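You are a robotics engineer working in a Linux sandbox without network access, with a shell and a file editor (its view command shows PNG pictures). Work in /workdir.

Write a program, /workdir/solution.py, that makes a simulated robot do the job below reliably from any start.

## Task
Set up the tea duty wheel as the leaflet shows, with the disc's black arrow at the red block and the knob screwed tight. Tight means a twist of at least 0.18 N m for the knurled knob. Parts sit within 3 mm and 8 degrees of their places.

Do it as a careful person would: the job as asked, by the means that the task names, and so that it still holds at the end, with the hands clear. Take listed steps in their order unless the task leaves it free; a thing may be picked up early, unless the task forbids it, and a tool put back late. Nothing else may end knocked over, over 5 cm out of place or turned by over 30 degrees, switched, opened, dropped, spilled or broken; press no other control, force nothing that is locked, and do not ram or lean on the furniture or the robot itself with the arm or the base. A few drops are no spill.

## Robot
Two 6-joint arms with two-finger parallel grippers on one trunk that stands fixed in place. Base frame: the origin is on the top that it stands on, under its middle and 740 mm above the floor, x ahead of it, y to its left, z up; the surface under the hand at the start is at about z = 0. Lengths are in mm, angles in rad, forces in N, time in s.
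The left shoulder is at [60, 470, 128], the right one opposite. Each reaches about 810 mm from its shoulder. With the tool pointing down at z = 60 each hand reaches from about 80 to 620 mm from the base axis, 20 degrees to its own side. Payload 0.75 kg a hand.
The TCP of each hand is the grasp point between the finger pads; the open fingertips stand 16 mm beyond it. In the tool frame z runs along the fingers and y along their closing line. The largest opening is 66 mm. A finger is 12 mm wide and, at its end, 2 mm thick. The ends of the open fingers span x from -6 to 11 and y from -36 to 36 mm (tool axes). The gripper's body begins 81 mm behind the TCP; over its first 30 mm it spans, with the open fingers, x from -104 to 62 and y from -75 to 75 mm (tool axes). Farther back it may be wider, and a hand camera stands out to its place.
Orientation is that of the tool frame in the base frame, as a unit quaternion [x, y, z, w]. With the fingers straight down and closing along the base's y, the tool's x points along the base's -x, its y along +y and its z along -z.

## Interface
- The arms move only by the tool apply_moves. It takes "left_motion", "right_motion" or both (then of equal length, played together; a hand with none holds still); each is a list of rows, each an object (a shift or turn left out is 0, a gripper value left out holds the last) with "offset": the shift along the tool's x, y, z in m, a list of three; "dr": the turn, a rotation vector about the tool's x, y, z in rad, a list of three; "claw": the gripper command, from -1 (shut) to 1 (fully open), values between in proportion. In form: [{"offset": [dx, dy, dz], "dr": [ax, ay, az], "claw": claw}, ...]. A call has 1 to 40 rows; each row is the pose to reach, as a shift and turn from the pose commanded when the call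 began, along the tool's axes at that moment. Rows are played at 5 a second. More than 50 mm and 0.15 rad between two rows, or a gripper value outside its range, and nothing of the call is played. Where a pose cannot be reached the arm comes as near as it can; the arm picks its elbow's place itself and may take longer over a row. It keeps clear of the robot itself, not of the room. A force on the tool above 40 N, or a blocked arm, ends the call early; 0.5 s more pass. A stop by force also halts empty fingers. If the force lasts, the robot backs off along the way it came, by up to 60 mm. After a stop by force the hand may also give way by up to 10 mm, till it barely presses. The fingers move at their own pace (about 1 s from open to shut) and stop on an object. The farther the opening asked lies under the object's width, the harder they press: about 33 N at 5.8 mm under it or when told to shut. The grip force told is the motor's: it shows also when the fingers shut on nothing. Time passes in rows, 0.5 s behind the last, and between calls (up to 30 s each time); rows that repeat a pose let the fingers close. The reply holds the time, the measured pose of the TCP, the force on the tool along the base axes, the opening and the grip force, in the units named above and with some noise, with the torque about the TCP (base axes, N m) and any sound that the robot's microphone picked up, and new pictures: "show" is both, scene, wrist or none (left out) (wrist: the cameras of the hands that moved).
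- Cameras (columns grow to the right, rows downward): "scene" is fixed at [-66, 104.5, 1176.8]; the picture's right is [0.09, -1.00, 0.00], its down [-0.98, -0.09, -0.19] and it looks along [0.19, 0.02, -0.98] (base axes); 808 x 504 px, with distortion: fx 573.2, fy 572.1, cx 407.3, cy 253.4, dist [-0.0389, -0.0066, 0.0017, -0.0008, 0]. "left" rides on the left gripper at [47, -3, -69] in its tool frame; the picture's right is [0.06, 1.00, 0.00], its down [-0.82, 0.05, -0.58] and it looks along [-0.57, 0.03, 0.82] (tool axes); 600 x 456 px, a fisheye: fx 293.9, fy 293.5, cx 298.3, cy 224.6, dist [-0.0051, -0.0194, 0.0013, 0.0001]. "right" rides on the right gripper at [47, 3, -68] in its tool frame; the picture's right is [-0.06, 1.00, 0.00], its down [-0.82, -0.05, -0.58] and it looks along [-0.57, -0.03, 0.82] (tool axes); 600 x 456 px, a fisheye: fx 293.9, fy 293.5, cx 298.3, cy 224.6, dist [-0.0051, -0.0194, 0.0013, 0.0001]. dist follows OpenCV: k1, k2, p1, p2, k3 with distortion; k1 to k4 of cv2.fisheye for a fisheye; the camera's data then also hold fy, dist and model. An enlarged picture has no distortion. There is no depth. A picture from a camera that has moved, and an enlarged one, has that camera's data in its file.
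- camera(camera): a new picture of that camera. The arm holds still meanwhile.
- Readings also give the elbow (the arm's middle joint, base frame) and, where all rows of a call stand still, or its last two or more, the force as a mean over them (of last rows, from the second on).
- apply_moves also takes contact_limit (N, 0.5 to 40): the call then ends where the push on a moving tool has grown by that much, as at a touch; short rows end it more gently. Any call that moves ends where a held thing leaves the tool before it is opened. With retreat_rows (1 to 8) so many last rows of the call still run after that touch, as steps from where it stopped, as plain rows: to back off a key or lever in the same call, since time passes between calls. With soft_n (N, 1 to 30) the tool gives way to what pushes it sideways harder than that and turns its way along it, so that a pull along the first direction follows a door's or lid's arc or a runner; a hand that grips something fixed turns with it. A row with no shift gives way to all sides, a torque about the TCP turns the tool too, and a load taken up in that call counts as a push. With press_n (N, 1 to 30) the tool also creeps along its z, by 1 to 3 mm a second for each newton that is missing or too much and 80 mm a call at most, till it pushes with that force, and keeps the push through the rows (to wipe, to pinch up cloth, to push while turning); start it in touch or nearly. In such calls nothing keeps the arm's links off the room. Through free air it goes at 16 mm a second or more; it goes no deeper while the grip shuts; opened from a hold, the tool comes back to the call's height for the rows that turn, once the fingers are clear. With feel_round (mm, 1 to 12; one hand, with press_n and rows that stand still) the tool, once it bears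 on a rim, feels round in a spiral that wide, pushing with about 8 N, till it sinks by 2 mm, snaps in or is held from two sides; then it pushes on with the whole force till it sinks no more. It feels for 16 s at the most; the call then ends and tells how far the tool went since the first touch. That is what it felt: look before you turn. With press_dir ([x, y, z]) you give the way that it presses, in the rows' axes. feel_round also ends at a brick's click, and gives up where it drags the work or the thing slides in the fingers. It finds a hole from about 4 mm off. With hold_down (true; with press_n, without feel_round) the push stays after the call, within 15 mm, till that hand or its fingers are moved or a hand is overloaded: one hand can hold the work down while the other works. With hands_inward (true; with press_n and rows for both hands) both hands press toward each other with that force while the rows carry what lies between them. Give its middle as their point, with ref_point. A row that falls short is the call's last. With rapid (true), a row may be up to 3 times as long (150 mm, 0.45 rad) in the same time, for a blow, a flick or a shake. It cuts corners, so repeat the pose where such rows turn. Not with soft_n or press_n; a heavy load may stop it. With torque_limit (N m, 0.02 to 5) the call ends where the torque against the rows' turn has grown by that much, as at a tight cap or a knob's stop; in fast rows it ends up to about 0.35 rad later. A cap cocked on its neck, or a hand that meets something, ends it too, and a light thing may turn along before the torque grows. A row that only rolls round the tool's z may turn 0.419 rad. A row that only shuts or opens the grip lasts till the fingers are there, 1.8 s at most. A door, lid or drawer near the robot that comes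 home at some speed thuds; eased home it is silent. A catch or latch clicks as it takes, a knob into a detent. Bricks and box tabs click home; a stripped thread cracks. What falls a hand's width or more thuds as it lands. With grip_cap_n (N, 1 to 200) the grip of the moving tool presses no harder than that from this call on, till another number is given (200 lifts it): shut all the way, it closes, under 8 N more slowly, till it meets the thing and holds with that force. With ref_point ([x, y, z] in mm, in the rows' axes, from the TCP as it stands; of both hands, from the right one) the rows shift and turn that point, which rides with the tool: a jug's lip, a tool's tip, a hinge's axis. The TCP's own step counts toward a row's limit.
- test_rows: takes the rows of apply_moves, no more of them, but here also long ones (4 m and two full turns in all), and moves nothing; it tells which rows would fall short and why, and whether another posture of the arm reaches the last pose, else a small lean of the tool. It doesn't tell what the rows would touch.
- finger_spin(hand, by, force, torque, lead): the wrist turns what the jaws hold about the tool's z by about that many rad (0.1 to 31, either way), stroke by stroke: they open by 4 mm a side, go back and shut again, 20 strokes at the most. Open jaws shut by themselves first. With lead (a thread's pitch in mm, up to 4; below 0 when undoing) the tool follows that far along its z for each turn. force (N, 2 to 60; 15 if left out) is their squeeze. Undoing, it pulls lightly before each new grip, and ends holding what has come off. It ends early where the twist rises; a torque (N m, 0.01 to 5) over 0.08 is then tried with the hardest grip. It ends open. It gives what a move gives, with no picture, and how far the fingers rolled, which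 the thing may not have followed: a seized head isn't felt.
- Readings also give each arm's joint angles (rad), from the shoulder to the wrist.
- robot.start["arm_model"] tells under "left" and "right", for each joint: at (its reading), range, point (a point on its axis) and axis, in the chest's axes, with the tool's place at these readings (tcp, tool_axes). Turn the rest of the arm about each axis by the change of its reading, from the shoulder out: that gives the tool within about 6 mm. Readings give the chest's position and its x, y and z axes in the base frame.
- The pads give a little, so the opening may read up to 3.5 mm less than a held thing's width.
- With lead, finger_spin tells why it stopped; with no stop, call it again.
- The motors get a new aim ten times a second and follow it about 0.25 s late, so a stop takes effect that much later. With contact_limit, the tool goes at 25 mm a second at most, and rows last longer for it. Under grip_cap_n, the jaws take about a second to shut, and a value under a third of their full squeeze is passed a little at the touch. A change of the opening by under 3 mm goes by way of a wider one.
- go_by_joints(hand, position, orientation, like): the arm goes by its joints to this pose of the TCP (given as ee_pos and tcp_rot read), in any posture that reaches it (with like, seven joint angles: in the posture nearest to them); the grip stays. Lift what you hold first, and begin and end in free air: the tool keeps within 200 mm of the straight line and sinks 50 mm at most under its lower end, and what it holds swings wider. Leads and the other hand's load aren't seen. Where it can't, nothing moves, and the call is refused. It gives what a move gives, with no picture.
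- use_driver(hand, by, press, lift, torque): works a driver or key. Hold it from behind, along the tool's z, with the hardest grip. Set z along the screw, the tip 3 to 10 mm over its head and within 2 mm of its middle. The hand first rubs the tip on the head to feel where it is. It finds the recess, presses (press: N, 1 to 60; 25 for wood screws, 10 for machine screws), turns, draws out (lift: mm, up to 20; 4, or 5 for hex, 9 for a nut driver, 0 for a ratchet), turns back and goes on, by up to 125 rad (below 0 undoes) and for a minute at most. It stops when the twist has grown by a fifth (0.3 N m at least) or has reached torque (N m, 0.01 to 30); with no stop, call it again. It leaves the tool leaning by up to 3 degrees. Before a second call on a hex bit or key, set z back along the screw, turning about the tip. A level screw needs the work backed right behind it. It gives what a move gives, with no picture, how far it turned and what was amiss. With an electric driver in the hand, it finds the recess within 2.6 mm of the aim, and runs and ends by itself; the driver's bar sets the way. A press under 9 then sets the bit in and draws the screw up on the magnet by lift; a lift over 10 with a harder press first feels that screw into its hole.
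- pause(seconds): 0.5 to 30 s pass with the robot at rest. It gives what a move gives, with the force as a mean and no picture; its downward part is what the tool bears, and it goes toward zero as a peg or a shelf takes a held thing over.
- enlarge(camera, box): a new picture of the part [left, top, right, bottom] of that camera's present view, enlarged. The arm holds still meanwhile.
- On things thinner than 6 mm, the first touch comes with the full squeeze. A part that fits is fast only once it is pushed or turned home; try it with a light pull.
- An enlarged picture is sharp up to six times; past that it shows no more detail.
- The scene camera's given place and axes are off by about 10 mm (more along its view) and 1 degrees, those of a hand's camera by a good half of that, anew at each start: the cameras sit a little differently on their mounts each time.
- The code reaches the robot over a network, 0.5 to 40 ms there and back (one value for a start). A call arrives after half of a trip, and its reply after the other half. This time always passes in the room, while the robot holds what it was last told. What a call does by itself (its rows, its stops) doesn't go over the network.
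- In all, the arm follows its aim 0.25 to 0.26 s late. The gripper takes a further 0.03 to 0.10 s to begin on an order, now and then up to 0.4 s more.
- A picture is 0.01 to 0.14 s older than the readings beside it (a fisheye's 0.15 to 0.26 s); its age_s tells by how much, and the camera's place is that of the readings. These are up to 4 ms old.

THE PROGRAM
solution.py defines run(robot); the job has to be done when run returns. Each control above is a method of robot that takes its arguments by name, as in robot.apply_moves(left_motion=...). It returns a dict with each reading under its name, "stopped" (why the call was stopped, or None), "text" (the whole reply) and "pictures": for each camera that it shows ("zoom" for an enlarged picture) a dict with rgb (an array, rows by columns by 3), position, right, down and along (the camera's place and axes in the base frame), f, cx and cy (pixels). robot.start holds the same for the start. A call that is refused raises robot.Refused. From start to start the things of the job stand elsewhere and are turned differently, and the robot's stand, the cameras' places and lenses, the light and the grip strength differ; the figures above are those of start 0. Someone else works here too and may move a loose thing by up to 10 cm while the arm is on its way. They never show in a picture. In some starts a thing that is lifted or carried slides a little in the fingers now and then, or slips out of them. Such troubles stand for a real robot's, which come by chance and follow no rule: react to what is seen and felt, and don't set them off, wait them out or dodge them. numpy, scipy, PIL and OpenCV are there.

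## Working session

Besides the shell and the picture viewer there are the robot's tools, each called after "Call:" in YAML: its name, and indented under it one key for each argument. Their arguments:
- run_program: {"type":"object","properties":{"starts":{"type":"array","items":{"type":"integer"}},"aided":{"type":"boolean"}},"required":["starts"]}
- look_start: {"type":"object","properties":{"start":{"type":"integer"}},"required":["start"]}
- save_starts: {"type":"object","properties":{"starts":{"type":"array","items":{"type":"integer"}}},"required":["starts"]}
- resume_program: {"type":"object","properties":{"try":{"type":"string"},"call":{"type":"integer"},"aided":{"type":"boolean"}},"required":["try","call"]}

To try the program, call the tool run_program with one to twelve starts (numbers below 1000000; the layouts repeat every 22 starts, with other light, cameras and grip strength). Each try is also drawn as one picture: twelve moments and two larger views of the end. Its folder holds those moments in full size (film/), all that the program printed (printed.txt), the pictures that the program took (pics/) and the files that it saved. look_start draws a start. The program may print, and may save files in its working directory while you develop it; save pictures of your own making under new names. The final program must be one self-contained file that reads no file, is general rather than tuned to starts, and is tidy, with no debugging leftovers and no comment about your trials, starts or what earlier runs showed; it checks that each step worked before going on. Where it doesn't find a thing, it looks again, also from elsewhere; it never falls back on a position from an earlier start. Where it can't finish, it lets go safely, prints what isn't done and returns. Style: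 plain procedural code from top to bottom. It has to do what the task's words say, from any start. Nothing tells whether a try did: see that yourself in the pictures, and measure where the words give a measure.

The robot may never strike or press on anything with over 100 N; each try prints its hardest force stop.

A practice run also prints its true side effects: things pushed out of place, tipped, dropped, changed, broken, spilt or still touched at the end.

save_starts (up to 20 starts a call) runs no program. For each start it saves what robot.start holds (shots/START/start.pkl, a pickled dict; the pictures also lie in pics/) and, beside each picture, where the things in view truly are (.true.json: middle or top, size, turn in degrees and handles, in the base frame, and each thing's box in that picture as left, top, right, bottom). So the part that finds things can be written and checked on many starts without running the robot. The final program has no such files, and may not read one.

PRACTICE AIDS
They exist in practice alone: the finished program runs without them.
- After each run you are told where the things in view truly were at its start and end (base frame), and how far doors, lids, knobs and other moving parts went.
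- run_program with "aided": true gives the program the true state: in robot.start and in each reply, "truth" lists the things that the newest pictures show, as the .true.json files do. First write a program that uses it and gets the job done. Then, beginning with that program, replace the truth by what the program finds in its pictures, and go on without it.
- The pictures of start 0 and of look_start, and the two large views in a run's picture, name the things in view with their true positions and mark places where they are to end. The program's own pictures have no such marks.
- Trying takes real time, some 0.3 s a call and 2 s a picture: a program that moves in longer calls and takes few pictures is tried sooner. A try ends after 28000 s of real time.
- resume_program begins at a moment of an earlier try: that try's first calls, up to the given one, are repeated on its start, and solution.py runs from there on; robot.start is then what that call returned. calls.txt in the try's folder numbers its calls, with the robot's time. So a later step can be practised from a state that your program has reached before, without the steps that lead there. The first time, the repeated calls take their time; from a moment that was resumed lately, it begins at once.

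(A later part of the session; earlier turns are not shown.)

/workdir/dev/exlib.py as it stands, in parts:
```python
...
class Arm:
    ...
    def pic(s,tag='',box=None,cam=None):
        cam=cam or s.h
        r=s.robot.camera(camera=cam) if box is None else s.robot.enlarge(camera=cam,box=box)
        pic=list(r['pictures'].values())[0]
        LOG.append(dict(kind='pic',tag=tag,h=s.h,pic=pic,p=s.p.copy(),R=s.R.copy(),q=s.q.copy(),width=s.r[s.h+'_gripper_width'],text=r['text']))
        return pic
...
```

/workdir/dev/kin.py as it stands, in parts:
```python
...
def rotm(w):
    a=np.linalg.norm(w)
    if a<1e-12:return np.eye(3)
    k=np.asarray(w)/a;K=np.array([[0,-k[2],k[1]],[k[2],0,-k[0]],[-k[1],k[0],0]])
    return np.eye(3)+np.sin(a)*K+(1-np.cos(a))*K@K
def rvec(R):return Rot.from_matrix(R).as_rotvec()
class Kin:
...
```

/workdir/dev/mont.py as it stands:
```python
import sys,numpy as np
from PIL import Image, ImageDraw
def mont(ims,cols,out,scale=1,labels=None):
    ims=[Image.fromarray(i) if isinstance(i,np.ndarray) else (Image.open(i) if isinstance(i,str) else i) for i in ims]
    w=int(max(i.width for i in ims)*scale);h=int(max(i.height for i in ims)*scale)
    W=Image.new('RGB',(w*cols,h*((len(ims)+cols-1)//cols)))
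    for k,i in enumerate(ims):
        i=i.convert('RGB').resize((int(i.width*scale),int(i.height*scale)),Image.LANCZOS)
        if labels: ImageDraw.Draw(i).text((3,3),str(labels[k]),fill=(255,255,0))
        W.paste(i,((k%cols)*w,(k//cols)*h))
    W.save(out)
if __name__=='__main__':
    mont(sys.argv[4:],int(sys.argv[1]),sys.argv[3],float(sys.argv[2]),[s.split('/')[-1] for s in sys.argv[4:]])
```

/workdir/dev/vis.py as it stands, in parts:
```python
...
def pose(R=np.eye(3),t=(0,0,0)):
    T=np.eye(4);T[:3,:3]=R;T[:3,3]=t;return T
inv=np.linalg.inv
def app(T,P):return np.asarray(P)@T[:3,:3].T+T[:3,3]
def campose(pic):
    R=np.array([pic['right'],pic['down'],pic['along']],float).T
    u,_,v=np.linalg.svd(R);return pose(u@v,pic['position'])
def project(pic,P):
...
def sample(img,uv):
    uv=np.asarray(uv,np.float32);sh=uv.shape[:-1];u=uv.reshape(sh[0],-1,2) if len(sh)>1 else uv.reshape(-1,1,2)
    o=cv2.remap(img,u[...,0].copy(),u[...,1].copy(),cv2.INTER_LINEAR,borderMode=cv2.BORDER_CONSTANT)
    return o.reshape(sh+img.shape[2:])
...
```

View /tmp/a.png

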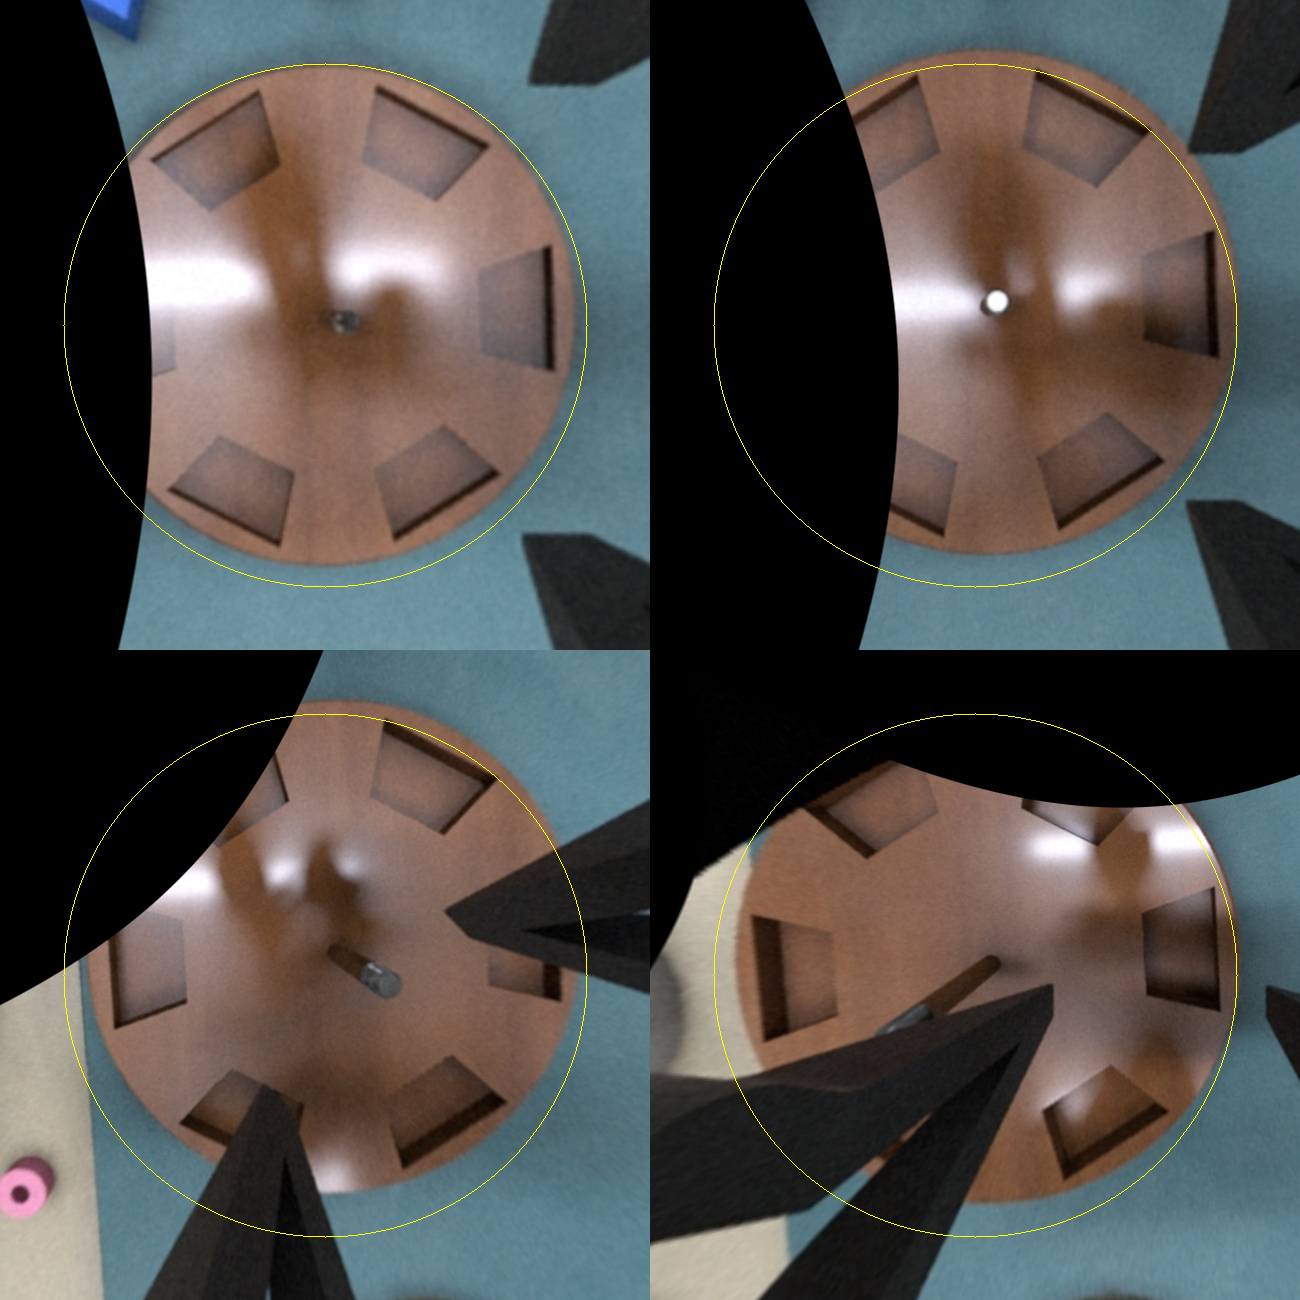

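```bash
cd /workdir; cat > dev/fit0.py <<'E'
import numpy as np, cv2
from vis import *
from scipy.ndimage import gaussian_filter1d
def seg(a,b,out,step):
    a,b=np.array(a,float),np.array(b,float);L=np.linalg.norm(b-a);n=max(2,int(round(L/step)))
    t=(np.arange(n)+.5)/n;t=t*(1-2.5/L)+1.25/L
    return np.hstack([a+t[:,None]*(b-a),np.tile((b-a)/L,(n,1)),np.tile(out,(n,1))])
def base_model(g,cam,N=None):
    ri,ro,wi,wo,R,dz=g[:6];E=[]
    for k in range(6):
        Q=rotm([0,0,k*np.pi/3]);c=[Q@v for v in np.array([[ri,-wi,0],[ro,-wo,0],[ro,wo,0],[ri,wi,0]])]
        for i in range(4):
            a,b=c[i],c[(i+1)%4];n=[12,20,12,14][i];t=(np.arange(n)+.5)/n*.9+.05;d=(b-a)/np.linalg.norm(b-a)
            E.append(np.hstack([a+t[:,None]*(b-a),np.tile(d,(n,1)),np.tile(np.cross([0,0,1],d),(n,1)),np.zeros((n,1))]))
    a=np.arange(180)*np.pi/90;u=np.c_[np.cos(a),np.sin(a),0*a]
    lo=u*R+[0,0,-dz];hi=u*(R-g[6])
    nrm=u*dz+[0,0,g[6]]
    vis=((cam-lo)*nrm).sum(1)>0
    P=np.where(vis[:,None],lo,hi)
    E.append(np.hstack([P,np.cross([0,0,1],u),u,np.ones((180,1))]))
    return np.vstack(E)
def feats(rgb):
    im=rgb.astype(np.float32)
    return [np.log(im.sum(2)+40),(im[...,0]-im[...,1])/(im[...,0]+im[...,1]+30)*3]
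def freemask(pic):
    m=(cv2.GaussianBlur(pic['rgb'],(0,0),1).astype(int));dark=((m.max(2)<62)&(m[...,0]-m[...,2]<9)).astype(np.uint8)
    dark=cv2.morphologyEx(dark,cv2.MORPH_OPEN,np.ones((9,9)));dark[:2]=1;dark[-2:]=1;dark[:,:2]=1;dark[:,-2:]=1
    return (1-cv2.dilate(dark,np.ones((9,9)))).astype(np.float32)
def measure(pic,F,free,T,E,rng):
    P=app(T,E[:,:3]);uv=project(pic,P);t=project(pic,P+E[:,3:6]@T[:3,:3].T*.1)-uv;t/=np.linalg.norm(t,axis=1)[:,None]+1e-9
    n=np.c_[t[:,1],-t[:,0]];o=project(pic,P+E[:,6:9]@T[:3,:3].T*.1)-uv;n*=np.sign((n*o).sum(1))[:,None]
    s=np.arange(-rng-3,rng+3.01,.5)
    pts=uv[:,None,None]+s[None,:,None,None]*n[:,None,None]+np.array([-2,-1,0,1,2])[None,None,:,None]*t[:,None,None]
    prof=np.zeros(pts.shape[:2],np.float32)
    for k,f in enumerate(F):
        m=E[:,9]==k
        if m.any():prof[m]=sample(f,pts[m]).mean(2)
    g=-gaussian_filter1d(prof,1.6,axis=1,order=1)*2*sample(free,pts[:,:,2])
    sc=g*np.exp(-.5*(s/(rng*.8))**2);pk=np.zeros_like(g,bool);pk[:,1:-1]=(g[:,1:-1]>=g[:,:-2])&(g[:,1:-1]>g[:,2:]);pk&=abs(s)<=rng
    i=np.clip(np.argmax(sc*pk,1),1,len(s)-2);r=np.arange(len(i));a,b,c=g[r,i-1],g[r,i],g[r,i+1]
    d=s[i]+.5*np.clip(.5*(a-c)/np.minimum(a-2*b+c,-1e-9),-1,1)
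    w=np.clip((b-.008)/.03,0,1)*pk[r,i]*(sample(free,uv)>.99)
    return uv+d[:,None]*n,n,w
def delta(T,x):return T@pose(rotm(x[:3]),x[3:6])
def fit(pic,T,model,ranges,sel=None):
    F=feats(pic['rgb']);free=freemask(pic);T0=T.copy()
    for rng in ranges:
        E=model(inv(T)[:3,3])
        if sel is not None:E=E[sel(E)]
        m,n,w=measure(pic,F,free,T,E,rng)
        for it in range(4):
            f=lambda T:((project(pic,app(T,E[:,:3]))-m)*n).sum(1)
            r=f(T);Jc=np.array([(f(delta(T,np.eye(6)[k]*1e-4))-r)/1e-4 for k in range(6)]).T
            W=w/(1+(r/(rng*(.5 if it==0 else .2)))**2)
            D=inv(T0)@T;e=np.r_[rvec(D[:3,:3]),D[:3,3]];Pm=np.diag([1/.03**2]*3+[1/15**2]*3)
            T=delta(T,-np.linalg.solve(Jc.T@(Jc*W[:,None])+Pm,Jc.T@(W*r)+Pm@e))
    return T,(E,m,n,w,f(T))
def draw(pic,T,res,s=2):
    E,m,n,w,r=res;im=cv2.resize(pic['rgb'],None,fx=s,fy=s,interpolation=cv2.INTER_CUBIC)
    for p,ww,rr in zip(project(pic,app(T,E[:,:3])),w,r):
        if abs(p).max()<2000:cv2.circle(im,tuple(int(v) for v in (p+.5)*s),1,(0,255,0) if ww>.2 and abs(rr)<.7 else (255,0,0),-1)
    return im
def findbase(pic,T,g):
    model=lambda c:base_model(g,c)
    T,res=fit(pic,T,model,[40,30,20,10,5],lambda E:E[:,9]==1)
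    F=feats(pic['rgb']);free=freemask(pic);E=model(inv(T)[:3,3]);E=E[E[:,9]==0];best=[]
    for a in np.radians(np.arange(-30,30,1.5)):
        Ta=delta(T,np.array([0,0,a,0,0,0]));m,n,w=measure(pic,F,free,Ta,E,3);best.append((w.sum(),a))
    T=delta(T,np.array([0,0,max(best)[1],0,0,0]))
    return fit(pic,T,model,[8,5,3,2,2])
E
cat > /tmp/t.py <<'E'
import pickle,sys,numpy as np
sys.path.insert(0,'dev')
from fit0 import *
from mont import *
from scipy.optimize import least_squares
np.set_printoptions(precision=2,suppress=True,linewidth=200)
L=[l for l in pickle.load(open('runs/006_start2/log.pkl','rb')) if l['kind']=='pic']
g=np.array([65,96,18,26.5,105,2,2.])
idx=[0,1,2,3,4,5,6,7,8,9,10]
Ts={}
for i in idx:
    p=L[i]['pic'];Ts[i],res=findbase(p,inv(campose(p))@pose(t=(215,20,24)),g)
for rep in range(3):
    R={}
    for i in idx:Ts[i],R[i]=fit(L[i]['pic'],Ts[i],lambda c:base_model(g,c),[4,3,2])
    def f(x):
        gg=g.copy();gg[:4]=x[:4];gg[5]=gg[6]=x[4];o=[]
        for k,i in enumerate(idx):
            E,m,n,w,_=R[i];T=delta(Ts[i],x[5+6*k:11+6*k]);P=base_model(gg,inv(Ts[i])[:3,3])[:,:3]
            o.append(((project(L[i]['pic'],app(T,P))-m)*n).sum(1)*np.sqrt(w))
        return np.concatenate(o)
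    s=least_squares(f,np.r_[g[:4],g[5],np.zeros(6*len(idx))],loss='cauchy',f_scale=.4,x_scale='jac',max_nfev=15)
    g[:4]=s.x[:4];g[5]=g[6]=s.x[4];print(g,s.cost)
    for k,i in enumerate(idx):Ts[i]=delta(Ts[i],s.x[5+6*k:11+6*k])
for i in idx:
    W=campose(L[i]['pic'])@Ts[i];print(i,W[:3,3],np.degrees(rvec(W[:3,:3])),((R[i][3]>.2)&(abs(R[i][4])<.7)).sum(),L[i]['q'])
mont([draw(L[i]['pic'],Ts[i],R[i])[:640] for i in [0,3,4,5,8,10]],2,'/tmp/a.png',.75)
T=Ts[10];prev=None
for i in range(15,len(L)):
    p=L[i]['pic'];T,res=fit(p,T,lambda c:base_model(g,c),[20,12,8,5,3,2,2]);W=campose(p)@T
    Cw=pose(t=(215,20,24))@inv(T);tc=Cw@inv(campose(p))
    print(i,L[i]['p'],app(tc,L[i]['p'])-L[i]['p'],np.degrees(rvec(tc[:3,:3])))
E
python3 /tmp/t.py
```

```text
[ 63.46  94.42  17.67  26.58 105.     1.86   1.86] 68.0371621063717
[ 63.33  94.23  17.61  26.53 105.     2.18   2.18] 68.29385834874617
[ 63.33  94.23  17.6   26.53 105.     2.18   2.18] 68.53169640861533
0 [217.04  22.69  16.32] [2.08 0.9  2.66] 434 [1.21 0.44 0.   1.04 0.   1.66 1.2 ]
1 [220.7   27.92  19.85] [1.99 1.   3.12] 347 [1.15 0.5  0.   1.14 0.   1.51 1.15]
2 [216.55  29.43  19.99] [2.14 0.97 3.09] 338 [ 1.26  0.57  0.    1.02 -0.01  1.54 -0.3 ]
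3 [217.55  28.71  19.52] [2.05 0.92 3.15] 323 [ 1.26  0.58  0.    1.13 -0.01  1.43 -0.3 ]
4 [221.07  28.23  19.17] [1.95 0.66 3.23] 336 [ 1.24  0.48  0.    1.35 -0.01  1.33  0.45]
5 [219.05  23.01  20.74] [1.7  1.21 3.25] 312 [ 1.1   0.58  0.    1.24 -0.    1.33 -0.47]
6 [217.97  34.95  18.04] [2.31 0.81 3.16] 330 [ 1.33  0.4   0.    1.34 -0.01  1.42 -1.63]
7 [221.46  35.28  17.44] [2.25 0.9  3.22] 352 [ 1.26  0.31  0.    1.48 -0.01  1.38 -3.06]
8 [221.55  35.44  17.44] [2.23 0.86 3.19] 351 [ 1.26  0.3   0.    1.48 -0.01  1.37 -3.06]
9 [223.36  37.81  24.49] [ 3.21 -0.45  2.51] 248 [ 1.25  0.77  0.    0.79  0.03  2.19 -3.06]
10 [224.23  36.1   18.83] [2.45 0.13 3.15] 234 [ 1.26  0.37  0.    1.54  0.01  1.51 -3.06]
15 [177.1 101.   96.5] [ -6.03 -10.65   2.42] [-2.43 -0.18 -3.19]
16 [175.7 105.4  97.8] [ -5.95 -10.98   2.47] [-2.39 -0.17 -3.2 ]
17 [175.8 103.6  98.9] [ -6.28 -10.22   2.09] [-2.26 -0.12 -3.2 ]
18 [177.1  99.4 101.9] [ -6.33 -10.46   2.62] [-2.33 -0.22 -3.22]
19 [178.   95.8 100.3] [ -5.99 -10.6    2.69] [-2.41 -0.22 -3.22]
20 [179.5  91.8  99.1] [ -6.47 -10.5    2.5 ] [-2.47 -0.25 -3.22]
21 [179.   93.2  98.3] [ -6.1  -10.56   2.57] [-2.43 -0.17 -3.19]
22 [177.8  97.3  95. ] [ -5.73 -10.43   2.74] [-2.42 -0.03 -3.15]
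23 [175.3  97.1  94.8] [ -5.22 -10.51   2.5 ] [-2.41 -0.09 -3.13]
24 [172.2  96.2  95.1] [ -5.98 -10.62   2.38] [-2.46 -0.09 -3.17]
25 [172.6  96.5  95.2] [ -6.89 -10.86   2.67] [-2.4  -0.14 -3.19]
26 [175.9  97.5  95.7] [ -6.16 -10.62   2.55] [-2.42 -0.11 -3.19]
27 [178.8  98.6  95.8] [ -6.44 -10.73   2.42] [-2.39 -0.17 -3.24]
28 [181.1  99.7  96. ] [ -6.   -10.71   2.32] [-2.43 -0.19 -3.19]
29 [181.1 100.   96.1] [ -5.86 -10.86   2.42] [-2.36 -0.13 -3.18]
30 [179.1  99.4  96.6] [ -5.83 -10.72   2.52] [-2.44 -0.15 -3.17]
31 [178.3 100.   97.5] [ -5.96 -10.7    2.52] [-2.38 -0.15 -3.18]
32 [178.4  98.3 102.6] [ -6.07 -10.78   2.06] [-2.45 -0.2  -3.16]
33 [178.8  97.8 102.8] [ -6.3  -10.8    2.42] [-2.45 -0.19 -3.17]
34 [177.9  98.5  99.3] [ -6.19 -10.82   2.68] [-2.42 -0.15 -3.17]
35 [177.7  98.9  96.5] [ -6.33 -10.81   2.72] [-2.36 -0.18 -3.22]
36 [177.5  99.4  93.3] [ -6.   -10.74   2.71] [-2.38 -0.15 -3.21]
37 [177.  100.7  93.2] [ -5.99 -11.34   2.34] [-2.48 -0.22 -3.2 ]
38 [176.9 100.1  96.6] [ -6.09 -10.69   2.32] [-2.4  -0.15 -3.19]
```

View /tmp/a.png

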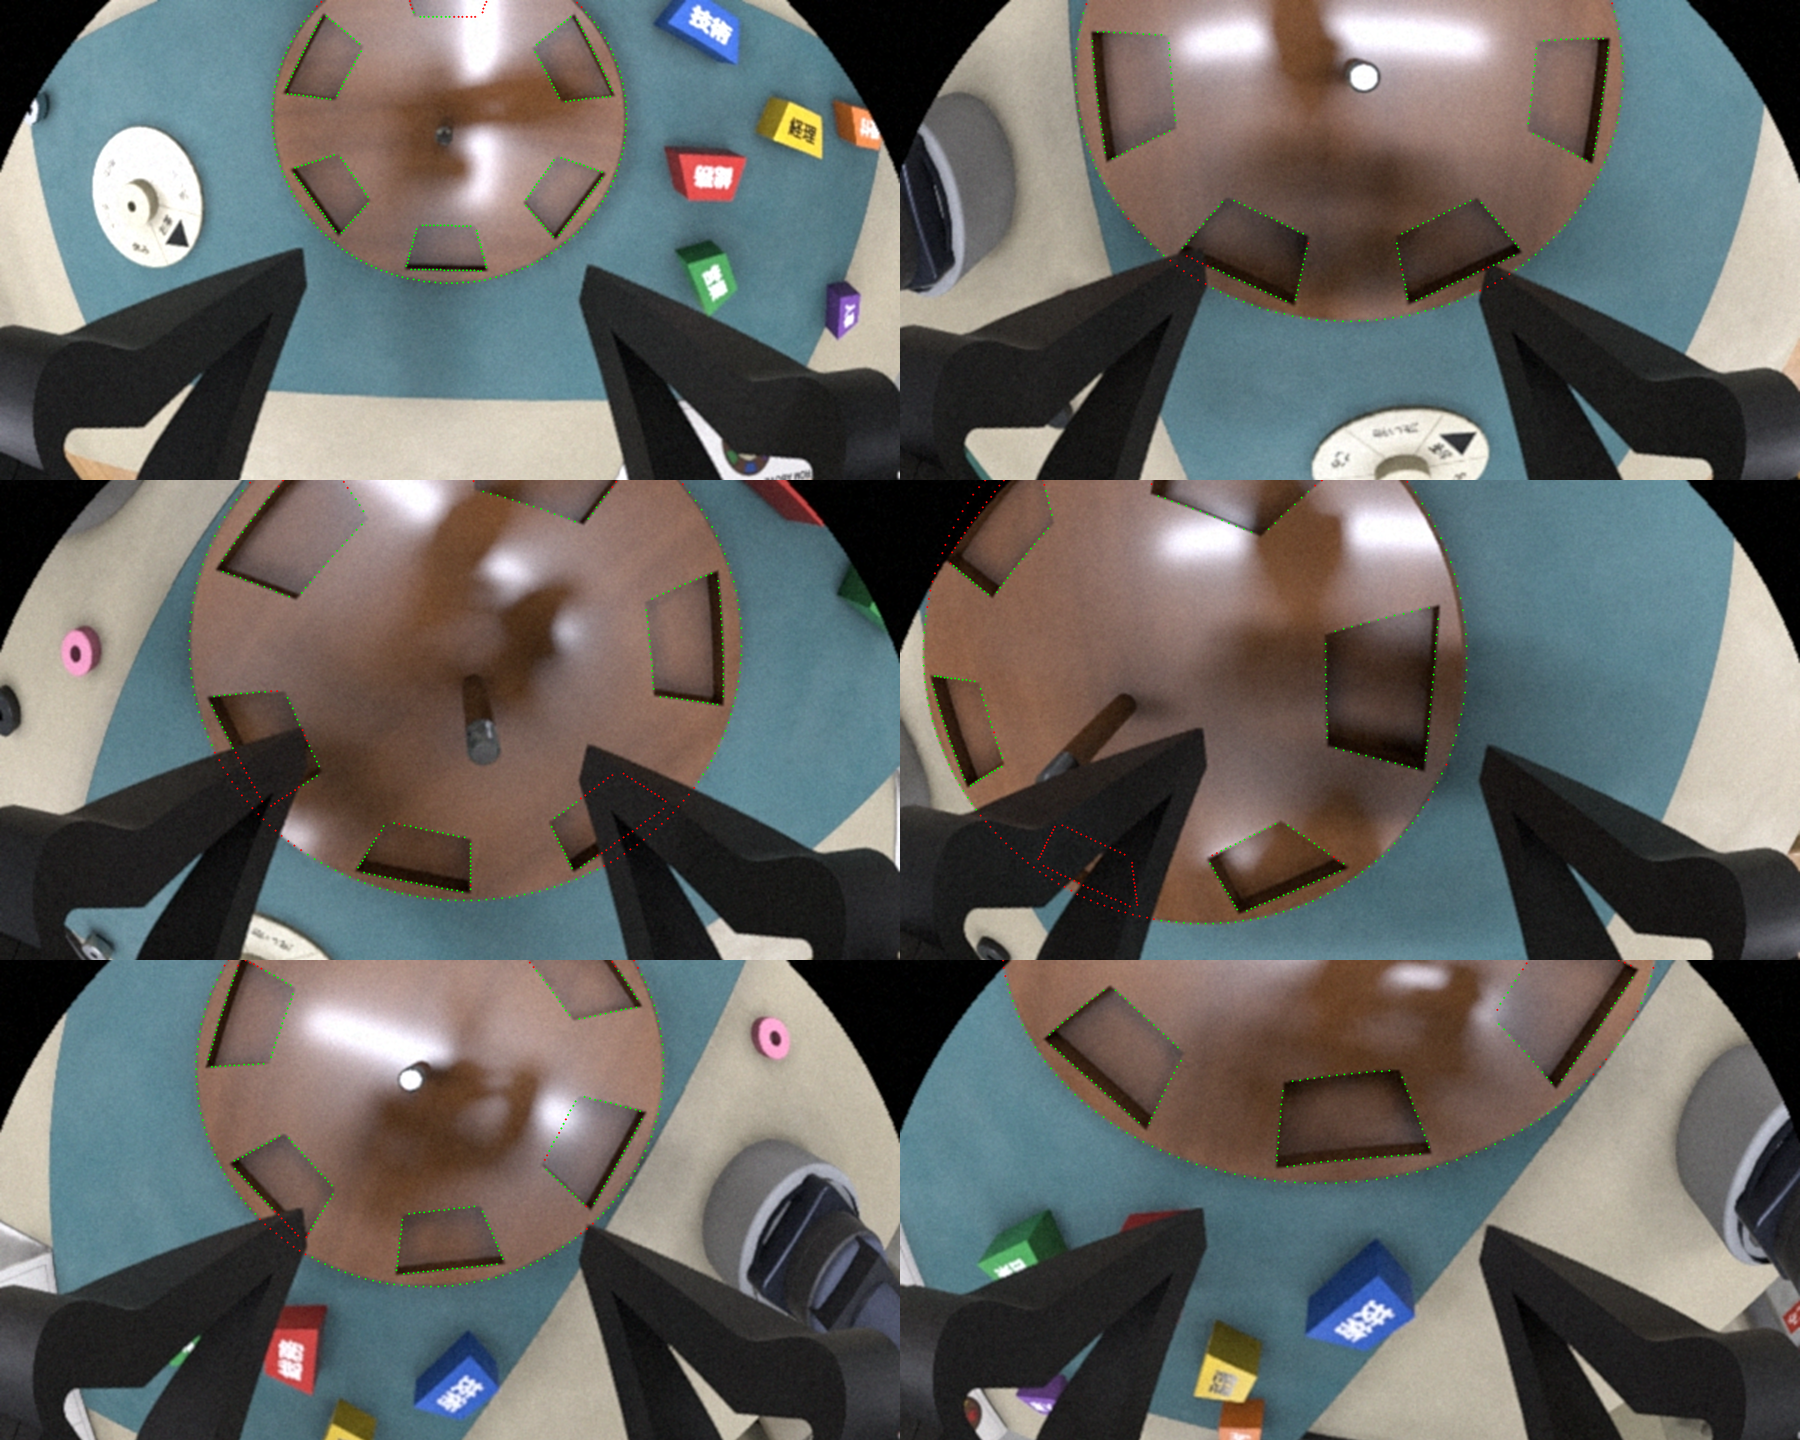

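```bash
cd /workdir
cat > dev/exlib.py <<'E'
import numpy as np, pickle, cv2
from scipy.spatial.transform import Rotation as Rot
E
sed -n '3,$p' dev/kin.py >> dev/exlib.py; sed -n '3,$p' dev/vis.py >> dev/exlib.py; cat >> dev/exlib.py <<'E'
LOG=[]
def down(p,yaw_deg, pitch=0, roll=0):
    return pose((Rot.from_euler('z',yaw_deg,degrees=True)*Rot.from_quat([0,1,0,0])*Rot.from_euler('yx',[pitch,roll],degrees=True)).as_matrix(),p)
class Arm:
    def __init__(s,robot,h):
        s.robot=robot;s.h=h;s.K=Kin(robot.start['arm_model'][h]);s.upd(robot.start);s.c=s.T.copy()
    def ik(s,T):
        K=s.K;w=T[:3,3]-200*T[:3,2]-K.pt[0];az=np.arctan2(w[1],w[0]);yaw=np.arctan2(-T[0,1],T[1,1]);sg=K.ax[0,2]
        q=K.ik(T[:3,3],T[:3,:3],[az*sg,.3,1.4,0,1.5,(az-yaw)*sg]);q[5]=(q[5]+np.pi)%(2*np.pi)-np.pi;return q
    def fk(s,q):
        p,R=s.K.fk(q);return pose(R,p)
    def ok(s,T):
        q=s.ik(T);return bool(((q>s.K.rng[:,0]+.05)&(q<s.K.rng[:,1]-.05)).all() and abs(s.fk(q)-T).max()<.01)
    def upd(s,r):
        s.r=r;s.T=pose(Rot.from_quat(r[s.h+'_tcp_rot']).as_matrix(),r[s.h+'_ee_pos']);s.q=s.ik(s.T);s.f=np.array(r[s.h+'_ft_force'])
    def rows(s,Ts):
        return [{'offset':list(D[:3,3]/1000),'dr':list(rvec(D[:3,:3]))} for D in [inv(s.c)@T for T in Ts]]
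    def play(s,Ts,claw=None,tag='',**k):
        for i in range(0,len(Ts),20):
            rows=s.rows(Ts[i:i+20])
            if claw is not None:
                for r in rows:r['claw']=claw
            r=s.robot.apply_moves(**{s.h+'_motion':rows},**k);s.c=Ts[i:i+20][-1].copy();s.upd(r)
            odd=[k for k in r if k not in s.robot.start and 'joints allow' not in k]
            LOG.append(dict(kind='move',tag=tag,h=s.h,c=s.c.copy(),qc=s.ik(s.c),q=s.q,r={k:v for k,v in r.items() if k!='pictures'}))
            if r['stopped'] or odd:
                print('STOP',tag,r['stopped'],odd);s.c=s.T.copy();return r
        return r
    def path(s,T,step=40):
        q0,q1=s.ik(s.c),s.ik(T)
        for n in range(1,99):
            Ts=[s.fk(q0+(q1-q0)*i/n) for i in range(n+1)]
            for i,t in enumerate(Ts):t[2,3]=s.c[2,3]+(T[2,3]-s.c[2,3])*i/n
            D=[inv(a)@b for a,b in zip(Ts,Ts[1:])]
            if all(np.linalg.norm(d[:3,3])<step and np.linalg.norm(rvec(d[:3,:3]))<.14 for d in D):return Ts[1:]
    def go(s,T,hold=2,step=40,**k):
        return s.play(s.path(T,step)+[T]*hold,**k)
    def test(s,T):
        return s.robot.test_rows(**{s.h+'_motion':s.rows([T])})
    def pic(s,tag='',box=None,cam=None):
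        cam=cam or s.h
        r=s.robot.camera(camera=cam) if box is None else s.robot.enlarge(camera=cam,box=box)
        pic=list(r['pictures'].values())[0]
        LOG.append(dict(kind='pic',tag=tag,h=s.h,pic=pic,T=s.T.copy(),q=s.q.copy(),width=s.r[s.h+'_gripper_width'],box=box,truth=r.get('truth')))
        return pic
    def zoom(s,pic,P,r,tag):
        Pc=app(inv(campose(pic)),P);uv=project(pic,Pc);k=r/np.linalg.norm(Pc)*pic['f']
        return s.pic(tag,box=[int(max(0,uv[0]-k)),int(max(0,uv[1]-k)),int(min(600,uv[0]+k)),int(min(456,uv[1]+k))])
def save():
    pickle.dump(LOG,open('log.pkl','wb'))
E
cat dev/exlib.py > solution.py; cat >> solution.py <<'E'
def run(robot):
    L=Arm(robot,'left');R=Arm(robot,'right')
    TR={t['name'].split()[0]:t for t in robot.start['truth']};LOG.append(dict(kind='start',start=robot.start))
    b=np.array(TR['wheel']['centre'])*[1,1,0]
    R.go(down([300,-380,260],20))
    for A,sg in [(L,1),(R,-1)]:
        for p,y in [([330,250,260],0),([230,250,260],0),([120,240,260],0)]:
            A.go(down(np.array(p)*[1,sg,1],y*sg,10),tag='survey');A.pic('survey')
        for p,y,pi,ro in [([30,0,200],0,0,0),([0,-20,130],-90,0,0),([-10,30,130],60,0,0),([60,0,150],0,20,0),([-30,60,150],-60,-20,0),([0,40,150],-60,0,20),([20,0,150],-60,0,-20),([0,20,120],-170,0,0),([60,-50,120],-60,0,0)]:
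            A.go(down(b+np.array(p)*[1,sg,1],y*sg,pi,ro*sg),tag='cal');A.pic('cal')
        A.go(down(b+[0,sg*20,100],-60*sg));p=A.pic('cal');A.zoom(p,b+[0,0,50],35,'post')
        A.go(down([260,sg*130,140],0))
        for c in [-1,0,1]:
            A.play([A.c]*3,claw=c);A.pic('claw')
        A.pic('clawz',box=[160,120,440,300])
        for n in (['red','yellow','green','blue','purple','orange'] if sg>0 else ['black','duty','pink','knurled']):
            if n not in TR:continue
            c=np.array(TR[n]['centre'])
            if c[1]*sg<0:continue
            az=np.degrees(np.arctan2(c[1]-470*sg,c[0]-60))
            yaws=sorted([TR[n]['yaw'],TR[n]['yaw']+180],key=lambda y:abs((y-az+180)%360-180)) if sg>0 else [az,az+45,az-45,az+90,az-90,az+150]
            for y in yaws:
                t=A.test(down(c+[0,0,15],y));print(n,c,int(y),t['text'][:150])
                if 'short' not in t['text'] or 'no row' in t['text'].lower():break
            A.go(down(c+[0,0,120],y),tag=n);A.pic(n+' far')
            A.go(down(c+[0,0,55],y),tag=n);p=A.pic(n+' near');A.zoom(p,c,70 if n=='duty' else 45,n+' zoom')
            A.go(down(c+[0,0,130],y),hold=0)
        A.go(down([300,380*sg,280],-20*sg))
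    save()
E
```

```text
(no output)
```

Call:
run_program:
  starts: [0]
  aided: true

```text
start 0: the program ran to its end; ended at 142 s after 145 calls; force stops 0; side effects: none; picture: runs/007_start0/film.png
truly, at the start (base frame, mm): wheel base middle [215.0, 20.0, 43.0], turned -90.0 degrees; red name block middle [264.0, 181.0, 23.0], turned -3.0 degrees; yellow name block middle [150.0, 270.0, 23.0], turned -102.0 degrees; green name block middle [254.0, 244.0, 23.0], turned -48.0 degrees; blue name block middle [76.0, 215.0, 15.0], turned -99.0 degrees; purple name block middle [267.0, 358.0, 23.0], turned 21.0 degrees; orange name block middle [75.0, 310.0, 13.0], turned -80.0 degrees; black spacer middle [152.0, -336.0, 15.0], turned 64.0 degrees; duty disc middle [235.0, -195.0, 19.0], turned 25.0 degrees; pink washer middle [46.0, -96.0, 5.0], turned -94.0 degrees; knurled knob middle [36.0, -250.0, 9.0], turned 178.0 degrees; teal work board middle [270.0, 20.0, 5.0], turned -90.0 degrees; tea duty wheel leaflet middle [543.0, 420.0, 133.0], turned -90.0 degrees
truly, at the end (base frame, mm): wheel base middle [215.0, 20.0, 43.0], turned -90.0 degrees; red name block middle [264.0, 181.0, 23.0], turned -3.0 degrees; yellow name block middle [150.0, 270.0, 23.0], turned -102.0 degrees; green name block middle [254.0, 244.0, 23.0], turned -48.0 degrees; blue name block middle [76.0, 215.0, 15.0], turned -99.0 degrees; purple name block middle [267.0, 358.0, 23.0], turned 21.0 degrees; orange name block middle [75.0, 310.0, 13.0], turned -80.0 degrees; black spacer middle [152.0, -336.0, 15.0], turned 64.0 degrees; duty disc middle [235.0, -195.0, 19.0], turned 25.0 degrees; pink washer middle [46.0, -96.0, 5.0], turned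 -94.0 degrees; knurled knob middle [36.0, -250.0, 9.0], turned 178.0 degrees; tea duty wheel leaflet middle [543.0, 420.0, 133.0], turned -90.0 degrees; teal work board middle [270.0, 20.0, 5.0], turned -90.0 degrees
e']
yellow [150. 270.  23.] -102 every row is in reach
STOP yellow None ['left_mean force', 'right_mean force']
STOP yellow None ['left_mean force', 'right_mean force']
green [254. 244.  23.] -48 every row is in reach
STOP green None ['left_mean force', 'right_mean force']
STOP green None ['left_mean force', 'right_mean force']
blue [ 76. 215.  15.] -99 every row is in reach
STOP blue None ['left_mean force', 'right_mean force']
STOP blue None ['left_mean force', 'right_mean force']
purple [267. 358.  23.] 21 every row is in reach
STOP purple None ['left_mean force', 'right_mean force']
STOP purple None ['left_mean force', 'right_mean force']
orange [ 75. 310.  13.] -80 every row is in reach
STOP orange None ['left_mean force', 'right_mean force']
STOP orange None ['left_mean force', 'right_mean force']
STOP  None ['left_mean force', 'right_mean force']
STOP survey None ['left_mean force', 'right_mean force']
STOP survey None ['left_mean force', 'right_mean force']
STOP survey None ['left_mean force', 'right_mean force']
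STOP cal None ['left_mean force', 'right_mean force']
STOP cal None ['left_mean force', 'right_mean force']
STOP cal None ['left_mean force', 'right_mean force']
STOP cal None ['left_mean force', 'right_mean force']
STOP cal None ['left_mean force', 'right_mean force']
STOP cal None ['left_mean force', 'right_mean force']
STOP cal None ['left_mean force', 'right_mean force']
STOP cal None ['left_mean force', 'right_mean force']
STOP cal None ['right hand out of reach, approached as far as the arm can']
STOP  None ['left_mean force', 'right_mean force']
STOP  None ['left_mean force', 'right_mean force']
STOP  None ['left_mean force', 'right_mean force']
STOP  None ['left_mean force', 'right_mean force']
STOP  None ['left_mean force', 'right_mean force']
black [ 152. -336.   15.] 55 every row is in reach
STOP black None ['left_mean force', 'right_mean force']
STOP black None ['left_mean force', 'right_mean force']
duty [ 235. -195.   19.] 57 every row is in reach
STOP duty None ['left_mean force', 'right_mean force']
STOP duty None ['left_mean force', 'right_mean force']
pink [ 46. -96.   5.] 92 every row is in reach
STOP pink None ['left_mean force', 'right_mean force']
STOP pink None ['left_mean force', 'right_mean force']
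knurled [  36. -250.    9.] 96 every row is in reach
STOP knurled None ['left_mean force', 'right_mean force']
STOP knurled None ['left_mean force', 'right_mean force']
STOP  None ['left_mean force', 'right_mean force']
```

```bash
cd /workdir; ls -d runs/* | tail -1
```

```text
runs/007_start0
```

```bash
cd /workdir; sed -i "s/and 'joints allow' not in k\]/and 'joints allow' not in k and 'mean force' not in k]/" dev/exlib.py solution.py
sed -i "s/t=A.test(down(c+\[0,0,15\],y));print(n,c,int(y),t\['text'\]\[:150\])/t=A.test(down(c+[0,0,15],y))\n                if 'every row' not in t['text']:print(n,c,int(y),t['text'][:250])/; s/if 'short' not in t\['text'\] or 'no row' in t\['text'\].lower():break/if 'every row' in t['text']:break/; s/(\[0,20,120\],-170,0,0)/([0,20,120],-150,0,0)/" solution.py
python3 -c "
import pickle,sys
sys.path.insert(0,'dev')
from mont import *
L=[l for l in pickle.load(open('runs/007_start0/log.pkl','rb')) if l['kind']=='pic']
S=[l for l in L if 'zoom' in l['tag'] or l['tag'] in('post','clawz')]
S=[S[i] for i in [0,1,2,5,8,10,11,12,13]]
print([(l['tag'],l['pic']['rgb'].shape,l['pic']['f'],l['box']) for l in S])
mont([l['pic']['rgb'] for l in S],3,'/tmp/a.png',.85)
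S=[l for l in L if 'survey' in l['tag']]
mont([l['pic']['rgb'] for l in S],3,'/tmp/b.png',.85)
"
```

```text
[('post', (600, 600, 3), 986.2, [189, 121, 352, 285]), ('clawz', (600, 600, 3), 550.5, [160, 120, 440, 300]), ('red zoom', (600, 600, 3), 785.1, [208, 51, 396, 238]), ('blue zoom', (600, 600, 3), 759.0, [200, 48, 393, 240]), ('post', (600, 600, 3), 1011.9, [243, 127, 404, 288]), ('black zoom', (600, 600, 3), 755.5, [198, 58, 395, 255]), ('duty zoom', (600, 600, 3), 391.7, [141, 0, 444, 291]), ('pink zoom', (600, 600, 3), 738.6, [201, 43, 397, 240]), ('knurled zoom', (600, 600, 3), 762.9, [198, 54, 392, 248])]
```

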